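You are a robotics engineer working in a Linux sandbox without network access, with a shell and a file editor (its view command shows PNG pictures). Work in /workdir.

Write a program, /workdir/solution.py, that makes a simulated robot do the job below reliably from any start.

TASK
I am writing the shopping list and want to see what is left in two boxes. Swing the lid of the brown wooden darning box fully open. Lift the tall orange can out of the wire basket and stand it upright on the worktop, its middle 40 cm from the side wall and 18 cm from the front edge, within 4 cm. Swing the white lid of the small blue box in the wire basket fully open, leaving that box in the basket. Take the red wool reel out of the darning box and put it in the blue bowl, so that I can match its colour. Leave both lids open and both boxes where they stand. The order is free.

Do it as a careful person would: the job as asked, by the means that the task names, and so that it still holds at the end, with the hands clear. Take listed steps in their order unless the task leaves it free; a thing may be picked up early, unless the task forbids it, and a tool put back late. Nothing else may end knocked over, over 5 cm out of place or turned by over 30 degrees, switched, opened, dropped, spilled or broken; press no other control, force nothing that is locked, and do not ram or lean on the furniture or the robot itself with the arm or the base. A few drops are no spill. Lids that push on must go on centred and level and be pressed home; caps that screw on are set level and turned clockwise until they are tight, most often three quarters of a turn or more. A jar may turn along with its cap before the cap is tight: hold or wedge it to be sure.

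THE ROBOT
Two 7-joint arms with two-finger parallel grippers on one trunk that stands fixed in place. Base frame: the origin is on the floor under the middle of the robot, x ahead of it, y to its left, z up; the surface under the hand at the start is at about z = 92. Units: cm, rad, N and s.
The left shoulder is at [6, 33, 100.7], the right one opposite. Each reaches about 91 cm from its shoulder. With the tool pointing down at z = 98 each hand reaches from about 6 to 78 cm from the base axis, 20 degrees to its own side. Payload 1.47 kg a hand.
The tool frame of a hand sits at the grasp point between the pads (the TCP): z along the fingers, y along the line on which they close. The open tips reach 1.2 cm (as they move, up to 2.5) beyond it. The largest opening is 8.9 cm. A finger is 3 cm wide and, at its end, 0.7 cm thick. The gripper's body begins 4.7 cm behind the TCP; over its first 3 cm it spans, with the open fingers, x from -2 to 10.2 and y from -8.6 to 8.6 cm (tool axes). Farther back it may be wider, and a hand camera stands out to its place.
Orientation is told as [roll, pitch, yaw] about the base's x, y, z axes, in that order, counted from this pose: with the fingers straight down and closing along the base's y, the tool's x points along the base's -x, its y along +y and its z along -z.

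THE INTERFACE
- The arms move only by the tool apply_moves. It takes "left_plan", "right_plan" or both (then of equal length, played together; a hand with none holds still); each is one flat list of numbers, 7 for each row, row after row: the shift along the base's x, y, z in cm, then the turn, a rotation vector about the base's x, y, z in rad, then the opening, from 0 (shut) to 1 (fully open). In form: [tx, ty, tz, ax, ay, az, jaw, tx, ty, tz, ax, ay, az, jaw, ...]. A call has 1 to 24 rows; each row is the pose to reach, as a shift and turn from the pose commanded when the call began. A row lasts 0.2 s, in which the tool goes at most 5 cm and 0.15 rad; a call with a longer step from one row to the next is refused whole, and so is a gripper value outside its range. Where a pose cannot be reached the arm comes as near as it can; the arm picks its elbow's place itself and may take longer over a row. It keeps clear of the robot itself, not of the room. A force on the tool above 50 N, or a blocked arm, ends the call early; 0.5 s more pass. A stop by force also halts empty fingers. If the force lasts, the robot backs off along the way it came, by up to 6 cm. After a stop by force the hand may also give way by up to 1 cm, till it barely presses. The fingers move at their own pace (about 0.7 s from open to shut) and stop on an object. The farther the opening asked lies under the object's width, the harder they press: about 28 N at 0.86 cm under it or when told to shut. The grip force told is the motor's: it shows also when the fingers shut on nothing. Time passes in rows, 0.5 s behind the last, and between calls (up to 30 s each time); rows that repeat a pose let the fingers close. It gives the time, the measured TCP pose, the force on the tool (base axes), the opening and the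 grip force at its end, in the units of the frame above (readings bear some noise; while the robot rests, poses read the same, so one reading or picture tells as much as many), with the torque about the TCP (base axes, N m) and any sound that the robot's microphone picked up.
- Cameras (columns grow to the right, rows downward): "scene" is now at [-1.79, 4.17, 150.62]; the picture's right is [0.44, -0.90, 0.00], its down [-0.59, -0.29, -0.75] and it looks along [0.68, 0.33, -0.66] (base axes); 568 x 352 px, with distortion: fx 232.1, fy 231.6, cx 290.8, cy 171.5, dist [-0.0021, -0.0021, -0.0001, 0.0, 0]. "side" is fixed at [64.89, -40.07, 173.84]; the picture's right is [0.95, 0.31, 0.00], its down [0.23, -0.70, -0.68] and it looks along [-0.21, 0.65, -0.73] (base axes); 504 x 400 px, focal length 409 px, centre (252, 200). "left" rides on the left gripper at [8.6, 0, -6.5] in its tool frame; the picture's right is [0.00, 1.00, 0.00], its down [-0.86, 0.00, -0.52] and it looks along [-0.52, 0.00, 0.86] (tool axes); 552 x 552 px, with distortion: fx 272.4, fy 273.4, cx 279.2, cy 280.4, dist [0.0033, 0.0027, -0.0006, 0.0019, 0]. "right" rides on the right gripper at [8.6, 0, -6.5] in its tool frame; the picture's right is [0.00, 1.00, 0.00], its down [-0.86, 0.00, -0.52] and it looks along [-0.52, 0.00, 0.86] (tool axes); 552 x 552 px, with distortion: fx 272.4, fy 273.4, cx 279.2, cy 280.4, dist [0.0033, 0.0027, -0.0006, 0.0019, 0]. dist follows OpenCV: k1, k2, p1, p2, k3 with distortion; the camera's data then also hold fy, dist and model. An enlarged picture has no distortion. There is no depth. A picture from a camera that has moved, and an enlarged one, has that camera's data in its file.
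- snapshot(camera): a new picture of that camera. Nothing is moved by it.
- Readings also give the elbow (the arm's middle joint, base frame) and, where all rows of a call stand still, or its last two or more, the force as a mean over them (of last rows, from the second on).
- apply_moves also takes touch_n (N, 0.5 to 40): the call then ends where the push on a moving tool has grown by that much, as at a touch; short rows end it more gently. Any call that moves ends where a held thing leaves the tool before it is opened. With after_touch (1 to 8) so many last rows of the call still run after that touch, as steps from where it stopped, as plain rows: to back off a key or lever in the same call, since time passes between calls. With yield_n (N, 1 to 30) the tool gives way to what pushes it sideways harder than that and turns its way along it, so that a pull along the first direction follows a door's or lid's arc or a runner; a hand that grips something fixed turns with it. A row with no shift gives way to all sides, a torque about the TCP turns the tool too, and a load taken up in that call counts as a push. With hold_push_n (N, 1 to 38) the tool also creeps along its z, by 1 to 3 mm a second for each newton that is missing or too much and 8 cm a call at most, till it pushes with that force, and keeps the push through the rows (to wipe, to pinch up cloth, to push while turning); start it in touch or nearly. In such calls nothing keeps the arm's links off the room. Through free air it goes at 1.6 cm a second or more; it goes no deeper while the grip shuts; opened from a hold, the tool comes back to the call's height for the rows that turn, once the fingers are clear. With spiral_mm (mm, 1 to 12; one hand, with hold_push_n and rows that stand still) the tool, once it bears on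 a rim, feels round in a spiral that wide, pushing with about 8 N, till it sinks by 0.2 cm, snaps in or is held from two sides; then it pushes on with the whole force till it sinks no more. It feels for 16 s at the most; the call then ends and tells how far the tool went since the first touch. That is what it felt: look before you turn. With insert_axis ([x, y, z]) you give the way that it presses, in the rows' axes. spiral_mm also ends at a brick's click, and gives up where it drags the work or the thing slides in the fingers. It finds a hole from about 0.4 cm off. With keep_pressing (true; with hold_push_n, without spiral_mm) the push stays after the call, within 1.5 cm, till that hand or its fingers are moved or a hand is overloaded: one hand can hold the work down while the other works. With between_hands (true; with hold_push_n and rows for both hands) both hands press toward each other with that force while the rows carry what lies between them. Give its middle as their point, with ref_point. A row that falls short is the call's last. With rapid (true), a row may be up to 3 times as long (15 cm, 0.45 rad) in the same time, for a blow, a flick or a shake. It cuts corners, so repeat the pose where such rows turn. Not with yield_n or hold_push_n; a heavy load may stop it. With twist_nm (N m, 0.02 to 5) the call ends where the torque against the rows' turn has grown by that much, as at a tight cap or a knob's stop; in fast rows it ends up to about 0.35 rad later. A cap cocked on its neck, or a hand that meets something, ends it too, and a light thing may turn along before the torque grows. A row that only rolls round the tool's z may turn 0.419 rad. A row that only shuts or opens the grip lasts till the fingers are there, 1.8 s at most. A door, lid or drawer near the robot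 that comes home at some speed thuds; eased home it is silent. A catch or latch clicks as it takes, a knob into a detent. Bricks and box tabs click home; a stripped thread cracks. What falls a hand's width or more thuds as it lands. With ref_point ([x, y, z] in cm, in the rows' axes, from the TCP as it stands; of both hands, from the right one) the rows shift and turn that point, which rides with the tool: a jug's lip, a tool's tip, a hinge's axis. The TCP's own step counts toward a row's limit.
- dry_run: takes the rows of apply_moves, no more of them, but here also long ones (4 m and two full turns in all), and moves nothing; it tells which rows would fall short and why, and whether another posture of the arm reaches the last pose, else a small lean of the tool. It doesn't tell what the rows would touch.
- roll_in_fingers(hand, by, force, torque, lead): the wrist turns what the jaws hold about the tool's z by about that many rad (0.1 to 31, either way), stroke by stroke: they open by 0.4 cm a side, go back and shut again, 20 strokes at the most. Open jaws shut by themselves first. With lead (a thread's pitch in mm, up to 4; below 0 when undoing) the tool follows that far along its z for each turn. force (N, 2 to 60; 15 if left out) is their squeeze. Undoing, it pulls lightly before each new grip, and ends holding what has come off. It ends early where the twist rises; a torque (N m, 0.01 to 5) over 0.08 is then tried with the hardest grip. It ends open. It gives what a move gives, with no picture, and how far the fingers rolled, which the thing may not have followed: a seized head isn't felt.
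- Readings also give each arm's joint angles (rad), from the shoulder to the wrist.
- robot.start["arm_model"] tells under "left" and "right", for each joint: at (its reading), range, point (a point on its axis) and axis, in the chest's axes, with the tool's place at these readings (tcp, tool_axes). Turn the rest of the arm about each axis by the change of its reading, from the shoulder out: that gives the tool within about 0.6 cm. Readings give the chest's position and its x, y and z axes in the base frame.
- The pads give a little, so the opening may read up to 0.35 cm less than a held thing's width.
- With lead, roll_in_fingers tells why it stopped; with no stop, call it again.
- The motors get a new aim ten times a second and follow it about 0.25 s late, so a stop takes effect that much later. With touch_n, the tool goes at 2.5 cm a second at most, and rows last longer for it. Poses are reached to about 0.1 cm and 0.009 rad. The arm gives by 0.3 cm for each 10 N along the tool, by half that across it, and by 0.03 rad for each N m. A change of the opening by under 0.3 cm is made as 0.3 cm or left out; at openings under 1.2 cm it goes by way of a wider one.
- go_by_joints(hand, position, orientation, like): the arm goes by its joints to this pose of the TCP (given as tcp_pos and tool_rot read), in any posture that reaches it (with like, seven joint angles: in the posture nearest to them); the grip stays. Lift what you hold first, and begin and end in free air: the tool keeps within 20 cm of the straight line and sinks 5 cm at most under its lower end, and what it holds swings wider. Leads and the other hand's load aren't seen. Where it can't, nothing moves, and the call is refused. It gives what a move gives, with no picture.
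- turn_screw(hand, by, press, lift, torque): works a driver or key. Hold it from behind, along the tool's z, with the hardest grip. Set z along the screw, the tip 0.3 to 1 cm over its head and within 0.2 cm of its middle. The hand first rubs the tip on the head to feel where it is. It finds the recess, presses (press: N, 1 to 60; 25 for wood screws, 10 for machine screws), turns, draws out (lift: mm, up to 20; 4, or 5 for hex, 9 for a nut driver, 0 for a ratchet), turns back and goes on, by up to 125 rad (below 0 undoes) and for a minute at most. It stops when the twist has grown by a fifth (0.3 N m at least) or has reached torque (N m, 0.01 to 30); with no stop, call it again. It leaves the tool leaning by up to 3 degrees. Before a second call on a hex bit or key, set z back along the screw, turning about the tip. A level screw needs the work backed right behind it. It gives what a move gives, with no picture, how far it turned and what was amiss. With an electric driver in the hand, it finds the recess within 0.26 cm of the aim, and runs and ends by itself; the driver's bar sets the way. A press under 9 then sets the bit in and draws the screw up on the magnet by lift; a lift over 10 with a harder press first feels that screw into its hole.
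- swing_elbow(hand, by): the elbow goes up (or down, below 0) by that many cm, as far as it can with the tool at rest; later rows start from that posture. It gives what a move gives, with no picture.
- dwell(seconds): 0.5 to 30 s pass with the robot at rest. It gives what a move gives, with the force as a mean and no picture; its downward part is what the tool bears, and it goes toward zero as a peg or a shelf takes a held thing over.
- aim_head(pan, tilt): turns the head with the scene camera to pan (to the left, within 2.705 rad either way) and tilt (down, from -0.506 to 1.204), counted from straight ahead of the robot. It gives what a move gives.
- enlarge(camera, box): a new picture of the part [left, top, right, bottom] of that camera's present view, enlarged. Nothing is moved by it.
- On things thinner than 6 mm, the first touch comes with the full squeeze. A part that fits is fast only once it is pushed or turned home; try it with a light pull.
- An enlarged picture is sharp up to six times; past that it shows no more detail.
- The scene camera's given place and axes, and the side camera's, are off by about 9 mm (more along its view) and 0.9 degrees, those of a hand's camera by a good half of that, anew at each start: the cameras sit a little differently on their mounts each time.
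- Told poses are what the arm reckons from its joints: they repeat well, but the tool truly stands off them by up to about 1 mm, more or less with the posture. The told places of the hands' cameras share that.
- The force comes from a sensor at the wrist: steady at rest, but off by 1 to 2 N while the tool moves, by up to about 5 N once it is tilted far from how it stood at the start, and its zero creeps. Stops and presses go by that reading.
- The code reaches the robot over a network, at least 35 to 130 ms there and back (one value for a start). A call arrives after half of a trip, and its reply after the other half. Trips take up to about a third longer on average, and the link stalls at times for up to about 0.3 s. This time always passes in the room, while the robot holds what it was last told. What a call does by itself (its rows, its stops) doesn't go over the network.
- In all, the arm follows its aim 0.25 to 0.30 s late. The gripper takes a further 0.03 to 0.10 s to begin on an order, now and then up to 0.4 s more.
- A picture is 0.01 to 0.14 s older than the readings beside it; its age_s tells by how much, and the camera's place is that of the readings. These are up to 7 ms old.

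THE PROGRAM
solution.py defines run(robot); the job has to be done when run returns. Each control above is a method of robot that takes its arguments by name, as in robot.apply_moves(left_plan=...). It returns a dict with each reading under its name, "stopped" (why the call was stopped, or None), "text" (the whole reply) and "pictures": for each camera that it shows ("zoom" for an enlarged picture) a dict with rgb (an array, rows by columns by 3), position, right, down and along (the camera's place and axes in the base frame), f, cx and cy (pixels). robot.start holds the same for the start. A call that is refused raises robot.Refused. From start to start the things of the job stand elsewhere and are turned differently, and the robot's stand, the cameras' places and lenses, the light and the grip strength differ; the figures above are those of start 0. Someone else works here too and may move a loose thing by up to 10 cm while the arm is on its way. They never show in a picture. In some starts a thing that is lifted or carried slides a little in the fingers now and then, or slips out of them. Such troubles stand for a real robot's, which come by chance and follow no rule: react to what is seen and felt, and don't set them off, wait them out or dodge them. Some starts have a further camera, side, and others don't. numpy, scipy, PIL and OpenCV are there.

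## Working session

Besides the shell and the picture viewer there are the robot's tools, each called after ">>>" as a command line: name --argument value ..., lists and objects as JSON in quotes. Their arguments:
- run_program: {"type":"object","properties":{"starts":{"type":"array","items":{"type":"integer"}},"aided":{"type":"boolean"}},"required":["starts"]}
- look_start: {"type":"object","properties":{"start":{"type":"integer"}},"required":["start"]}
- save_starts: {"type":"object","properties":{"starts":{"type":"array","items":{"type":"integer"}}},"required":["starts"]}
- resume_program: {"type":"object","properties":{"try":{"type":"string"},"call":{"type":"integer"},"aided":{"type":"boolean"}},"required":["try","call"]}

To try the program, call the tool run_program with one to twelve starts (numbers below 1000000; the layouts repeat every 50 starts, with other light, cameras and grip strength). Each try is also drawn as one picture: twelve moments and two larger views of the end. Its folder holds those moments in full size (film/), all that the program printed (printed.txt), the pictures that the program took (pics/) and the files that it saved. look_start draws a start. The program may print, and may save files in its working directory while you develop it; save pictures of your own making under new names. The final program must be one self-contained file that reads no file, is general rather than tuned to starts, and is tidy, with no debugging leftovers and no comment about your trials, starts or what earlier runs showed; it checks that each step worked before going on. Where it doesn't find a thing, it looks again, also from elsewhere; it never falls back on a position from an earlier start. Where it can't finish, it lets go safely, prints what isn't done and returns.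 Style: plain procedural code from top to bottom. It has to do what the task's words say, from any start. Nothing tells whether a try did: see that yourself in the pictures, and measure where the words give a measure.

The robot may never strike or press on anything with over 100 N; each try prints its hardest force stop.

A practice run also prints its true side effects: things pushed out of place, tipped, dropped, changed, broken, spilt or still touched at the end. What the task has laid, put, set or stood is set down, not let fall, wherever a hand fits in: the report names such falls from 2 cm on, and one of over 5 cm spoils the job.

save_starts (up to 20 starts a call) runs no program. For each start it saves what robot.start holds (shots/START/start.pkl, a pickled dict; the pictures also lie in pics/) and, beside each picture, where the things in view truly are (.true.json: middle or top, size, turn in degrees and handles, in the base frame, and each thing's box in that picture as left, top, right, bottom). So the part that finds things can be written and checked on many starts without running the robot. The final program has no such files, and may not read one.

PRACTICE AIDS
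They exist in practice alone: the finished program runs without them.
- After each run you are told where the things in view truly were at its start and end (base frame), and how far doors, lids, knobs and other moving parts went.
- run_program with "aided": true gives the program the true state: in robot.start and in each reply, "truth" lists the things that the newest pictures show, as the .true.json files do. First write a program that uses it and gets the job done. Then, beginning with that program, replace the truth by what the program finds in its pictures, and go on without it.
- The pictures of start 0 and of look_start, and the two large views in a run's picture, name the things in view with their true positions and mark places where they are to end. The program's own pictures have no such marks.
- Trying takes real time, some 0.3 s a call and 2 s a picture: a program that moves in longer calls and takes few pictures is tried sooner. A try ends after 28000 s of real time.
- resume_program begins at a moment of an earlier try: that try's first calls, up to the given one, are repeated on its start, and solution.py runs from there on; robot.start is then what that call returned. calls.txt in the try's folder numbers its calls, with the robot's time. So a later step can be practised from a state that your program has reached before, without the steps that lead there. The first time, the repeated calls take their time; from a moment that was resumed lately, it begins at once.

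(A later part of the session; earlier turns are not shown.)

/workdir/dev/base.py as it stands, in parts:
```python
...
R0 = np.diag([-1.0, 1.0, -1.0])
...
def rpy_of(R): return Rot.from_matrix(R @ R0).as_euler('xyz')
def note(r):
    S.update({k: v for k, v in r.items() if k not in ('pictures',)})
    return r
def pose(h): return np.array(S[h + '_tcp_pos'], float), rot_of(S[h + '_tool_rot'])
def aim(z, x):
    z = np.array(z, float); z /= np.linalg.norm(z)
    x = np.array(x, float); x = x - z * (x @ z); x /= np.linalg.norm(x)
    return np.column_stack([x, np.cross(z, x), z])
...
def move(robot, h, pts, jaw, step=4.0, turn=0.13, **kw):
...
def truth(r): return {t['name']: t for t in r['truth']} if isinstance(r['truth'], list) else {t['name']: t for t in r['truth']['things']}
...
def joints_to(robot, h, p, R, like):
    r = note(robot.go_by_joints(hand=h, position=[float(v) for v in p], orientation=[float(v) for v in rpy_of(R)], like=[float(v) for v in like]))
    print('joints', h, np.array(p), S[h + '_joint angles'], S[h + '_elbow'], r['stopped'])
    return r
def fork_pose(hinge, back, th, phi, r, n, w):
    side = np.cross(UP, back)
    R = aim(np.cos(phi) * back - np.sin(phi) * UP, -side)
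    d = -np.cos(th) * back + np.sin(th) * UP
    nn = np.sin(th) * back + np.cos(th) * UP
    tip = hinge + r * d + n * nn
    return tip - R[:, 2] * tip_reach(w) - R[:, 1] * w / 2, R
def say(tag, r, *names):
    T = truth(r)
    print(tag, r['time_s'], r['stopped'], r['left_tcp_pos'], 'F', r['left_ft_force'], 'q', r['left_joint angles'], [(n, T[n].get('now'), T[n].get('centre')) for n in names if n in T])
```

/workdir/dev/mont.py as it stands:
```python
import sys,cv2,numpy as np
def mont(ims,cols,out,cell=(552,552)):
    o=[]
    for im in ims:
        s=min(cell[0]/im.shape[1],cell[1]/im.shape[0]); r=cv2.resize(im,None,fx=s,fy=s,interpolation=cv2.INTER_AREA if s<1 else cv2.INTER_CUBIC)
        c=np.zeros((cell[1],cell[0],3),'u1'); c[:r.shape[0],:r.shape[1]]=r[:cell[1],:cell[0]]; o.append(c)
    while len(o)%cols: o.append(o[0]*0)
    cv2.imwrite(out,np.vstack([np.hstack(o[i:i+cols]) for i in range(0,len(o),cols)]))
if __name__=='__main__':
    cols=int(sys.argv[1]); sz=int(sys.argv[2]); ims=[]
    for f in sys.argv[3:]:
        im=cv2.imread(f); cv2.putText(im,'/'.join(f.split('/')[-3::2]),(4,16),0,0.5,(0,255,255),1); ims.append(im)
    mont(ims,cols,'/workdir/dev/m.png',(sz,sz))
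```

View /workdir/dev/m.png

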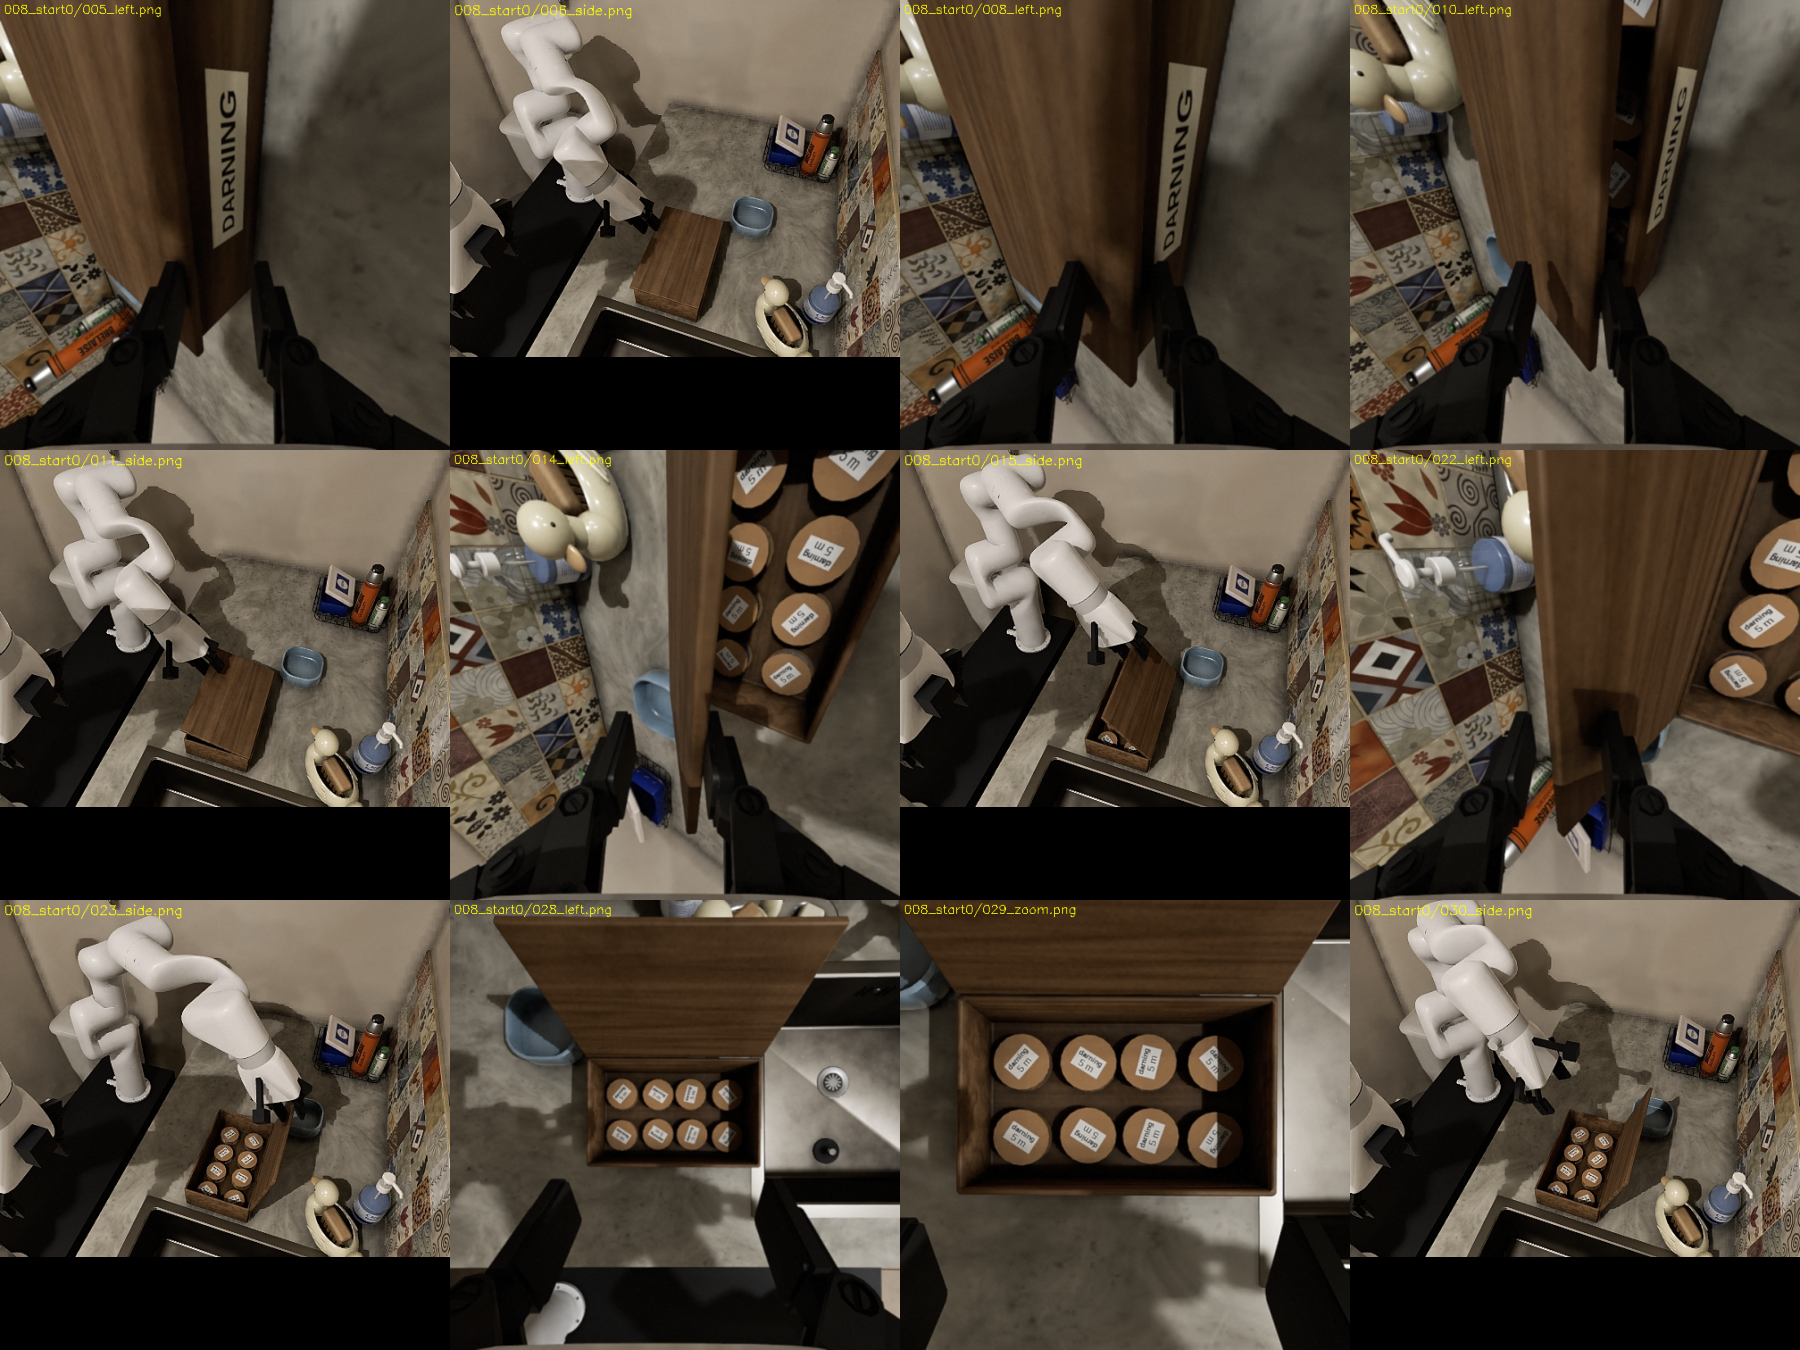

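```bash
cd /workdir; cat runs/008_start0/calls.txt | tail -6; cat dev/base.py > solution.py; cat >> solution.py <<'E'
def cam_pose(eye, at, upv):
    along = np.array(at, float) - eye; along /= np.linalg.norm(along)
    down = -(np.array(upv, float) - along * (along @ upv)); down /= np.linalg.norm(down)
    right = np.cross(down, along)
    C = np.column_stack([right, down, along])
    Ct = np.array([[0, 1, 0], [-0.8557, 0, -0.5175], [-0.5175, 0, 0.8557]]).T
    R = C @ Ct.T
    return eye - R @ np.array([8.6, 0, -6.5]), R
def run(robot):
    note(robot.start)
    c = np.array([52.2, 4, 93.3])
    for off, up in (((-14, 0, 22), (1, 0, 0)), ((-10, 0, 18), (1, 0, 0)), ((-3, 12, 18), (0, -1, 0)), ((-3, 18, 18), (0, -1, 0))):
        p, R = cam_pose(c + off, c, up)
        print(p, R)
        r = move(robot, 'left', [(p, R)], 1.0); say('view', r)
        robot.snapshot(camera='left'); robot.enlarge(camera='left', box=[130, 130, 430, 430])
    print([t for t in r['truth'] if 'reel' in t['name']])
E
```

```text
21 20.6 s apply_moves
22 22.8 s apply_moves
23 26.1 s apply_moves
24 26.1 s snapshot
25 26.2 s enlarge
26 26.2 s snapshot
```

>>> resume_program --try "runs/008_start0" --call 23 --aided true

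```text
start 0: the program ran to its end; ended at 33 s after 12 calls; force stops 0; side effects: none; picture: runs/009_start0/film.png
truly, at the start (base frame, cm): darning box lid middle [51.6, 4.0, 99.4], turned to -0.0 degrees (shut 0.0, open 105.0); deodorant can middle [79.6, 48.1, 102.5], turned -40.0 degrees; corner worktop top [50.0, 20.0, 92.0], turned -90.0 degrees; cotton bud box lid middle [72.1, 54.9, 99.9], turned to 24.3 degrees (shut 0.0, open 110.0); wool bowl top [66.0, 24.0, 92.5], turned -90.0 degrees; darning box middle [52.0, 4.0, 95.5], turned -90.0 degrees
truly, at the end (base frame, cm): darning box lid middle [63.4, 3.4, 106.7], turned to 105.0 degrees (shut 0.0, open 105.0); deodorant can middle [79.6, 48.1, 102.5], turned -40.0 degrees; corner worktop top [50.0, 20.0, 92.0], turned -90.0 degrees; cotton bud box lid middle [72.1, 54.9, 99.9], turned to 24.3 degrees (shut 0.0, open 110.0); darning wool reel middle [49.4, -3.9, 93.3], turned 142.0 degrees; wool bowl top [66.0, 24.0, 92.5], turned -90.0 degrees; darning wool reel middle [51.0, 12.9, 93.3], turned -128.0 degrees; darning wool reel middle [57.5, 12.3, 93.3], turned -46.0 degrees; darning wool reel middle [50.7, 7.1, 93.3], turned 53.0 degrees; darning wool reel middle [57.0, 6.5, 93.3], turned -127.0 degrees; darning box middle [53.6, 4.3, 95.5], turned -95.0 degrees; darning wool reel middle [50.2, 1.7, 93.3], turned -24.0 degrees; wool bowl middle [66.0, 24.0, 94.0], turned -90.0 degrees; darning wool reel middle [56.6, 1.4, 93.3], turned -19.0 degrees; darning wool reel middle [56.0, -4.5, 93.3], turned -145.0 degrees; china duck middle [77.0, -3.9, 98.5], turned -50.0 degrees
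truly, parts that move: darning box lid turns from 0 (shut) to 105 (open) degrees: -0 at the start, -0 to 105 on the way, 105 at the end; cotton bud box lid turns from 0 (shut) to 110 (open) degrees: 24.3 at the start, 24.3 to 24.3 on the way, 24.3 at the end; hand soap bottle pump slides from 0 (shut) to 13 (open) mm: -0 at the start, -0 to -0 on the way, -0 at the end; deodorant can button slides from 0 (shut) to 3 (open) mm: -0 at the start, -0 to -0 on the way, -0 at the end
[ 40.2    4.   104.71] [[ 0.44  0.    0.9 ]
 [ 0.   -1.    0.  ]
 [ 0.9   0.   -0.44]]
view 27.6 None [40.22, 4.02, 104.66] F [-0.6, -0.6, -0.4] q [0.419, -0.515, 0.503, 2.58, -1.222, 0.634, 1.855] []
[ 43.57   4.   100.61] [[ 0.5   0.    0.87]
 [ 0.   -1.    0.  ]
 [ 0.87  0.   -0.5 ]]
view 28.8 None [43.61, 3.97, 100.67] F [-0.8, -0.4, -0.4] q [0.328, -0.347, 0.506, 2.527, -1.36, 0.581, 1.953] []
[ 50.94  13.84 100.88] [[-0.15 -0.99  0.07]
 [-0.43  0.   -0.9 ]
 [ 0.89 -0.16 -0.42]]
view 32.1 None [50.86, 13.78, 100.74] F [-0.1, -0.5, 0.0] q [2.185, -1.026, -1.742, 1.684, -3.014, -0.853, 1.499] []
[ 50.83  17.81 101.5 ] [[-0.16 -0.99  0.04]
 [-0.25  0.   -0.97]
 [ 0.96 -0.16 -0.24]]
view 33.2 None [50.83, 17.82, 101.65] F [-0.9, -0.3, 0.3] q [2.115, -1.15, -1.791, 1.66, -2.862, -0.962, 1.276] []
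[{'name': 'darning wool reel', 'centre': [49.4, -3.9, 93.3], 'size': [4.8, 4.6, 1.6], 'yaw': 142.0, 'tilt': 0, 'foot_top_z': [92.5, 94.1]}, {'name': 'darning wool reel', 'centre': [51.0, 12.9, 93.3], 'size': [4.8, 4.6, 1.6], 'yaw': -128.0, 'tilt': 0, 'foot_top_z': [92.5, 94.1]}, {'name': 'darning wool reel', 'centre': [57.5, 12.3, 93.3], 'size': [4.8, 4.6, 1.6], 'yaw': -46.0, 'tilt': 0, 'foot_top_z': [92.5, 94.1]}, {'name': 'darning wool reel', 'centre': [50.7, 7.1, 93.3], 'size': [4.8, 4.6, 1.6], 'yaw': 53.0, 'tilt': 0, 'foot_top_z': [92.5, 94.1]}, {'name': 'darning wool reel', 'centre': [57.0, 6.5, 93.3], 'size': [4.8, 4.6, 1.6], 'yaw': -127.0, 'tilt': 0, 'foot_top_z': [92.5, 94.1]}, {'name': 'darning wool reel', 'centre': [50.2, 1.7, 93.3], 'size': [4.8, 4.6, 1.6], 'yaw': -24.0, 'tilt': 0, 'foot_top_z': [92.5, 94.1]}, {'name': 'darning wool reel', 'centre': [56.6, 1.4, 93.3], 'size': [4.8, 4.6, 1.6], 'yaw': -19.0, 'tilt': 0, 'foot_top_z': [92.5, 94.1]}, {'name': 'darning wool reel', 'centre': [56.0, -4.5, 93.3], 'size': [4.8, 4.6, 1.6], 'yaw': -145.0, 'tilt': 0, 'foot_top_z': [92.5, 94.1]}]
```

```bash
cd /workdir; python3 - <<'E'
import sys,glob,cv2,numpy as np
sys.path.insert(0,'dev')
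from mont import mont
fs=sorted(glob.glob('runs/009_start0/pics/*zoom.png'))+['runs/008_start0/pics/029_zoom.png','runs/008_start0/pics/014_left.png']
print(fs)
mont([(255*(cv2.imread(f)/255.)**0.55).astype('u1') for f in fs],3,'dev/m.png',(620,620))
E
```

```text
['runs/009_start0/pics/031_zoom.png', 'runs/009_start0/pics/035_zoom.png', 'runs/009_start0/pics/038_zoom.png', 'runs/009_start0/pics/041_zoom.png', 'runs/008_start0/pics/029_zoom.png', 'runs/008_start0/pics/014_left.png']
```

View /workdir/dev/m.png

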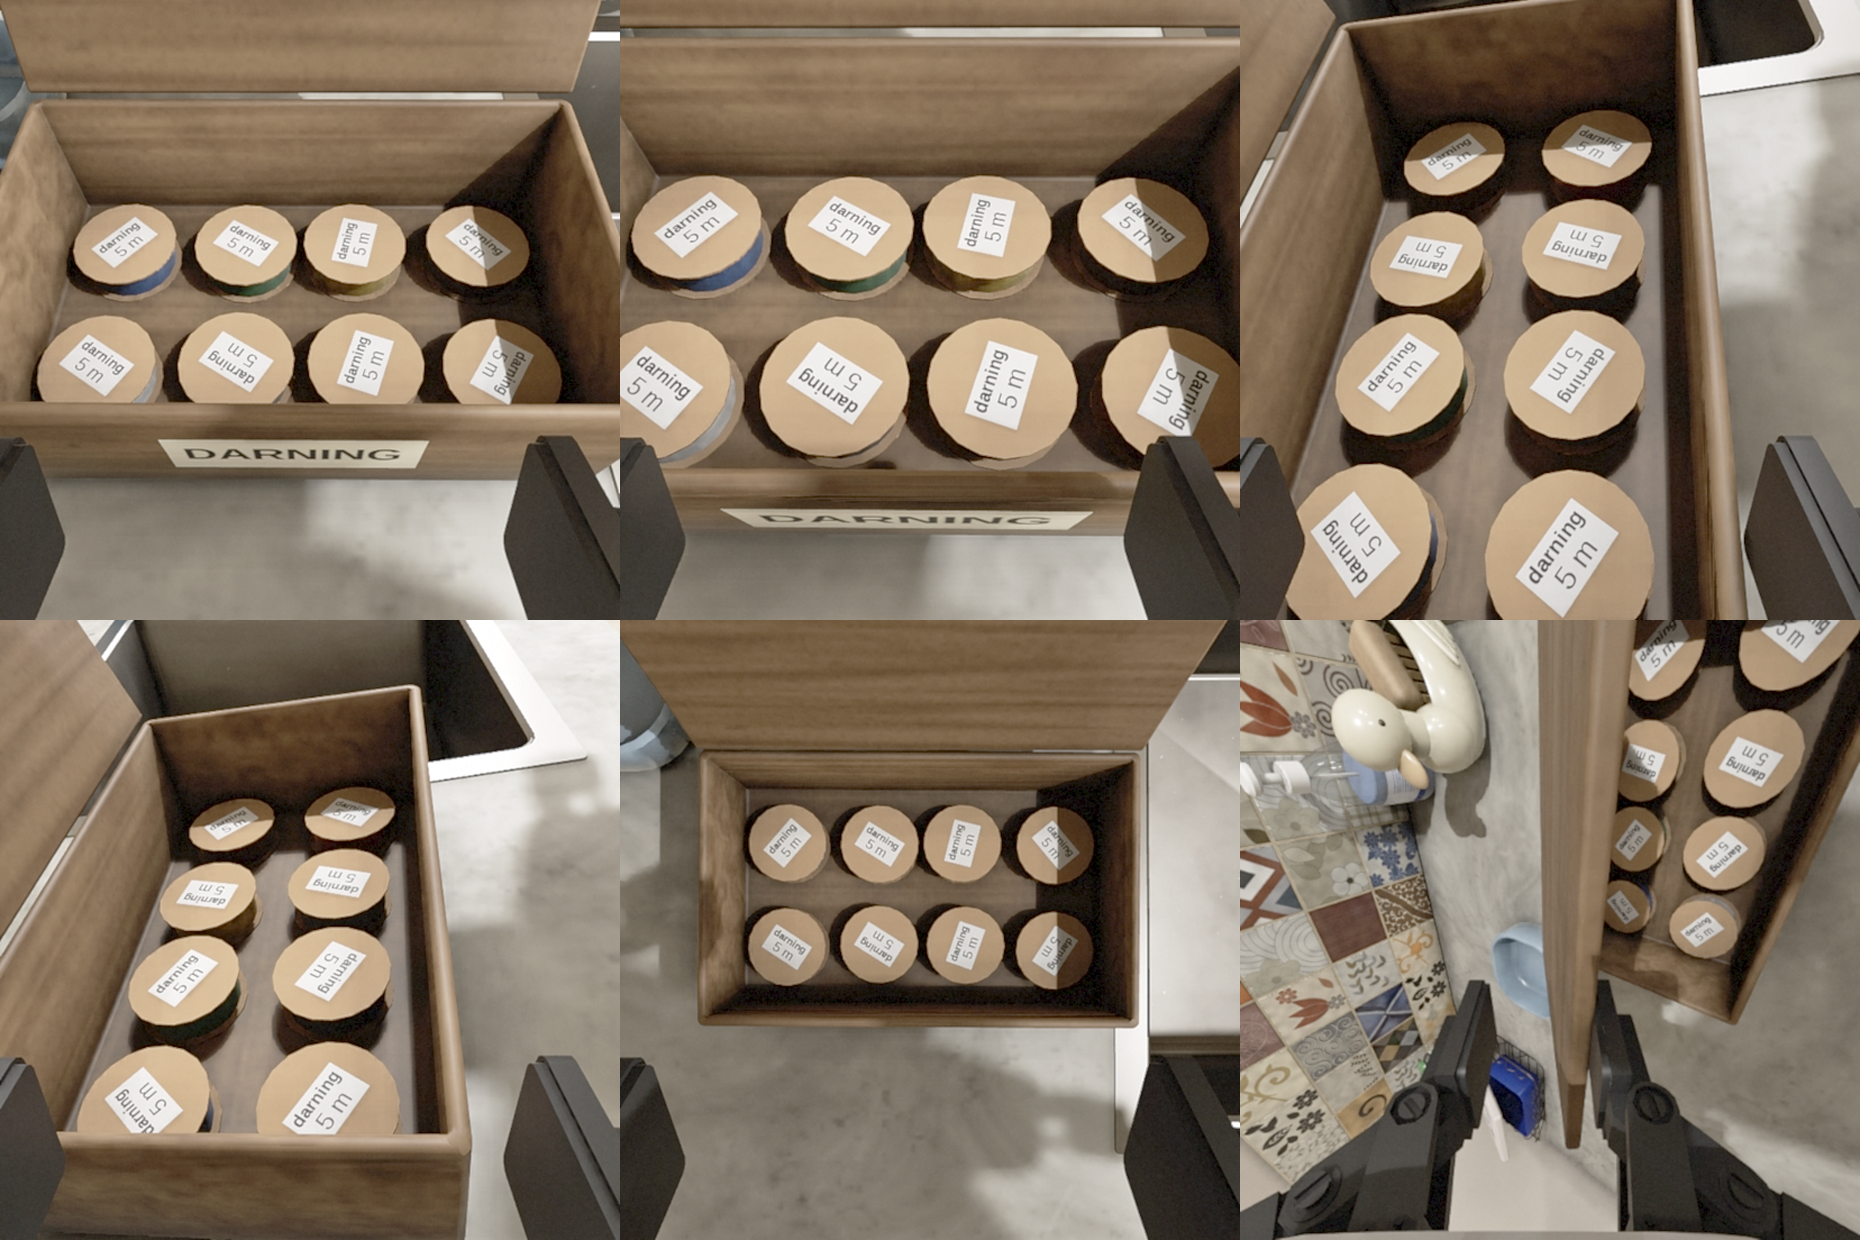

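```bash
cd /workdir; python3 - <<'E'
import sys,glob,cv2,numpy as np
sys.path.insert(0,'dev')
from mont import mont
fs=sorted(glob.glob('runs/009_start0/pics/*zoom.png'))
def br(f,box):
    im=cv2.imread(f); x0,y0,x1,y1=box
    im=cv2.GaussianBlur(im.astype('f4'),(0,0),1.2)[y0:y1,x0:x1]
    return np.clip(im*9,0,255).astype('u1')
mont([br(fs[1],(300,150,552,430)),br(fs[2],(80,80,400,400)),br(fs[3],(130,120,400,390))],3,'dev/m.png',(620,620))
im=cv2.imread(fs[2])[...,::-1]
for y in range(160,200,3): print(y,im[y:y+3,310:330].reshape(-1,3).mean(0).round(1),im[y+6:y+9,190:210].reshape(-1,3).mean(0).round(1), im[y:y+3,310:330].reshape(-1,3).std(0).round(1))
E
```

```text
160 [160.3 125.   87.4] [139.4 108.7  74.3] [11.6  9.2  6.1]
163 [91.3 68.1 46.9] [74.1 55.2 37.5] [57.9 49.4 37.2]
166 [10.2  1.3  0.6] [11.   4.3  1.7] [3.5 1.2 0.7]
169 [6.7 1.4 1.1] [5.2 2.1 0.9] [1.1 0.9 0.8]
172 [5.3 0.8 1. ] [4.5 2.  1. ] [0.9 0.7 0.8]
175 [13.7  5.9  3.1] [3.7 1.6 0.6] [18.  14.1  8.6]
178 [122.5  94.4  66. ] [3.5 1.4 0.9] [48.4 40.5 30.7]
181 [160.7 123.5  84.4] [5.3 2.  0.9] [3.7 3.  3. ]
184 [161.1 123.7  83.8] [45.5 33.3 22.1] [3.6 3.4 2.4]
187 [160.5 123.2  83.6] [105.3  81.3  55.5] [4.3 3.9 2.8]
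190 [160.2 123.   83.9] [140.  108.7  74.2] [4.8 4.1 3.1]
193 [160.6 123.5  84.2] [168.2 132.2  90.7] [4.8 4.1 3.1]
196 [160.4 123.3  84. ] [173.8 136.5  93.2] [4.4 4.  2.8]
199 [159.1 122.4  83.4] [173.4 136.2  92.9] [3.4 3.3 2.5]
```

View /workdir/dev/m.png

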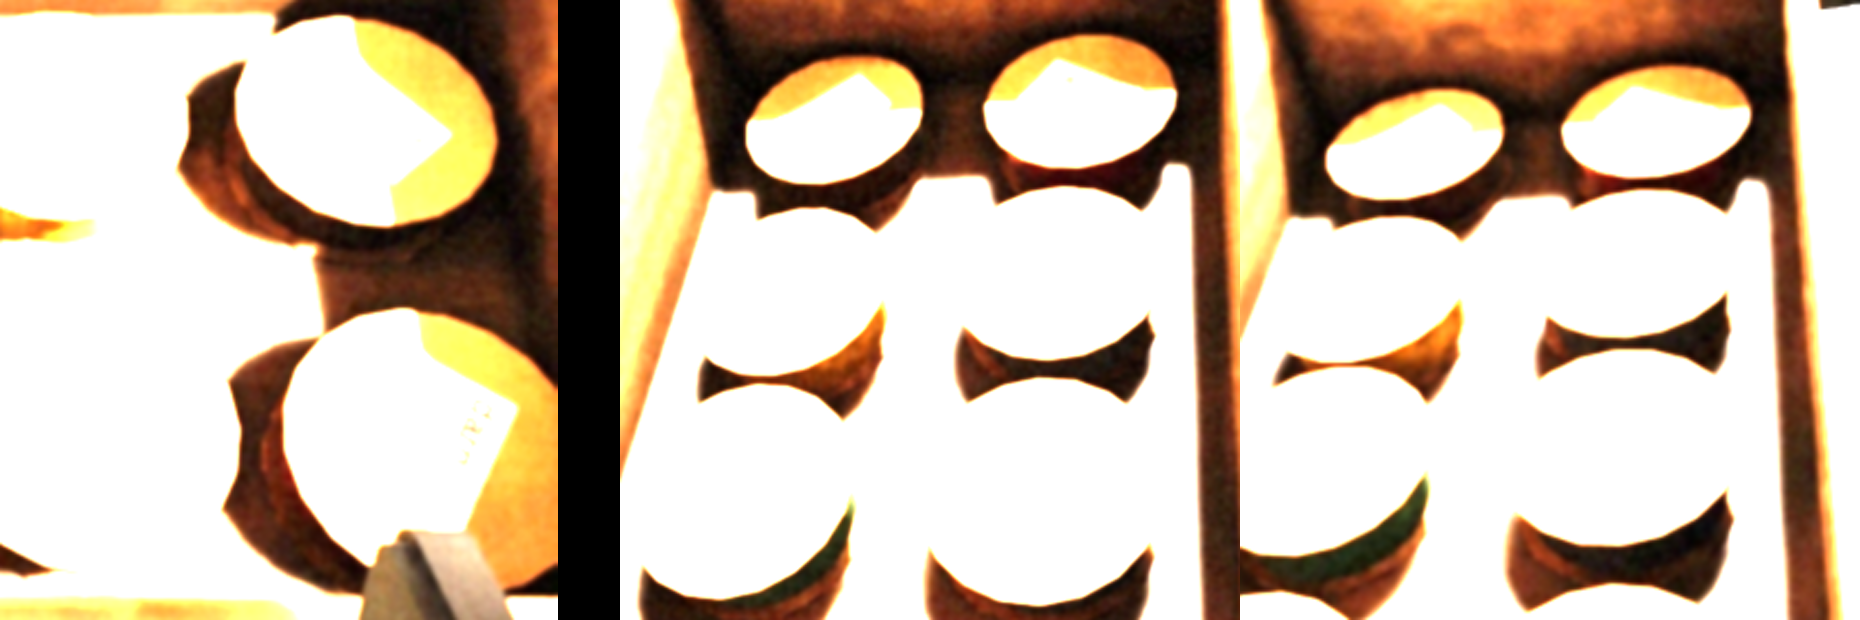

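```bash
cd /workdir; cat dev/base.py > solution.py; cat >> solution.py <<'E'
def snap(robot, cam='left'):
    return robot.snapshot(camera=cam)['pictures'][cam]
def zoom_at(robot, pic, pt, half):
    d = pt - pic['position']; z = d @ pic['along']
    u, v = pic['cx'] + pic['f'] * (d @ pic['right']) / z, pic['cy'] + pic['f'] * (d @ pic['down']) / z
    h = half * pic['f'] / z
    b = [int(np.clip(t, 0, 552)) for t in (u - h, v - h, u + h, v + h)]
    return robot.enlarge(camera='left', box=b)
def run(robot):
    note(robot.start)
    T = truth(robot.start)
    move(robot, 'right', [((32, -25, 128), R0)], 1.0)
    H = np.array(T['darning box lid']['pivot']) + [0, 3, 0]
    back = np.array([1.0, 0, 0]); w = 3.6; jaw = w / 8.9
    phi = np.radians(50)
    p, R = fork_pose(H, back, 0, phi, 15.15, -1.8, w)
    az = np.arctan2(33 - p[1], p[0] - 6)
    joints_to(robot, 'left', p + [-2, 0, 14], R, [az, -0.3, 0, 2.3, -0.8, 0.7, -0.3])
    r = move(robot, 'left', [(p + [-2, 0, 0], R)], jaw); say('pre', r); print(p + [-2, 0, 0], r['left_tool_rot'], rpy_of(R))
    r = move(robot, 'left', [(p, R)], jaw, step=1.0); say('at', r, 'darning box', 'darning box lid')
    pts = []
    for t in [3, 6, 10, 14, 20, 30, 40, 50, 60, 70, 80, 90, 100, 107]:
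        th = np.radians(t); ph = np.radians(50 + 8 * t / 105)
        rad = np.interp(t, [0, 10, 25, 105], [15.15, 15.15, 14.2, 12.8])
        rel = ph - th
        n = -0.2 - max(0, np.tan(rel)) * (15.8 - rad)
        pts.append(fork_pose(H, back, th, ph, rad, n, w))
    r = move(robot, 'left', pts, jaw, step=1.5); say('open', r, 'darning box', 'darning box lid')
    p, R = pose('left')
    r = move(robot, 'left', [(p + [-1, 0, 5], R), (p + [-10, 0, 5], R)], 0.7, step=3.0); say('out', r, 'darning box', 'darning box lid')
    c = np.array(T['darning box']['centre']); c[2] = 93.3
    Rv = aim((0.2, 0, -1), (0, -1, 0))
    r = move(robot, 'left', [(c + [-2, 2, 14], Rv)], 1.0); say('viewB', r)
    zoom_at(robot, snap(robot), c, 13)
    Rv = aim((0.52, 0, -0.86), (1, 0, 0))
    r = move(robot, 'left', [(c + [-4, 0, 16], Rv)], 1.0); say('view', r)
    zoom_at(robot, snap(robot), c, 13)
    Rv = aim((0.1, -0.1, -1), (0.3, 1, 0))
    r = move(robot, 'left', [(c + [-1, 0, 13], Rv)], 1.0); say('viewA', r)
    pic = snap(robot)
    zoom_at(robot, pic, c, 13)
    r = zoom_at(robot, pic, c + [0, -7, 0], 7)
    b = np.array(truth(r)['darning box']['centre'])
    print([(np.round(np.array(t['centre']) - b, 1)[:2].tolist(), t['yaw']) for t in r['truth'] if 'reel' in t['name']])
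    json.dump(r['truth'], open('truth.json', 'w'))
E
```

```text
(no output)
```

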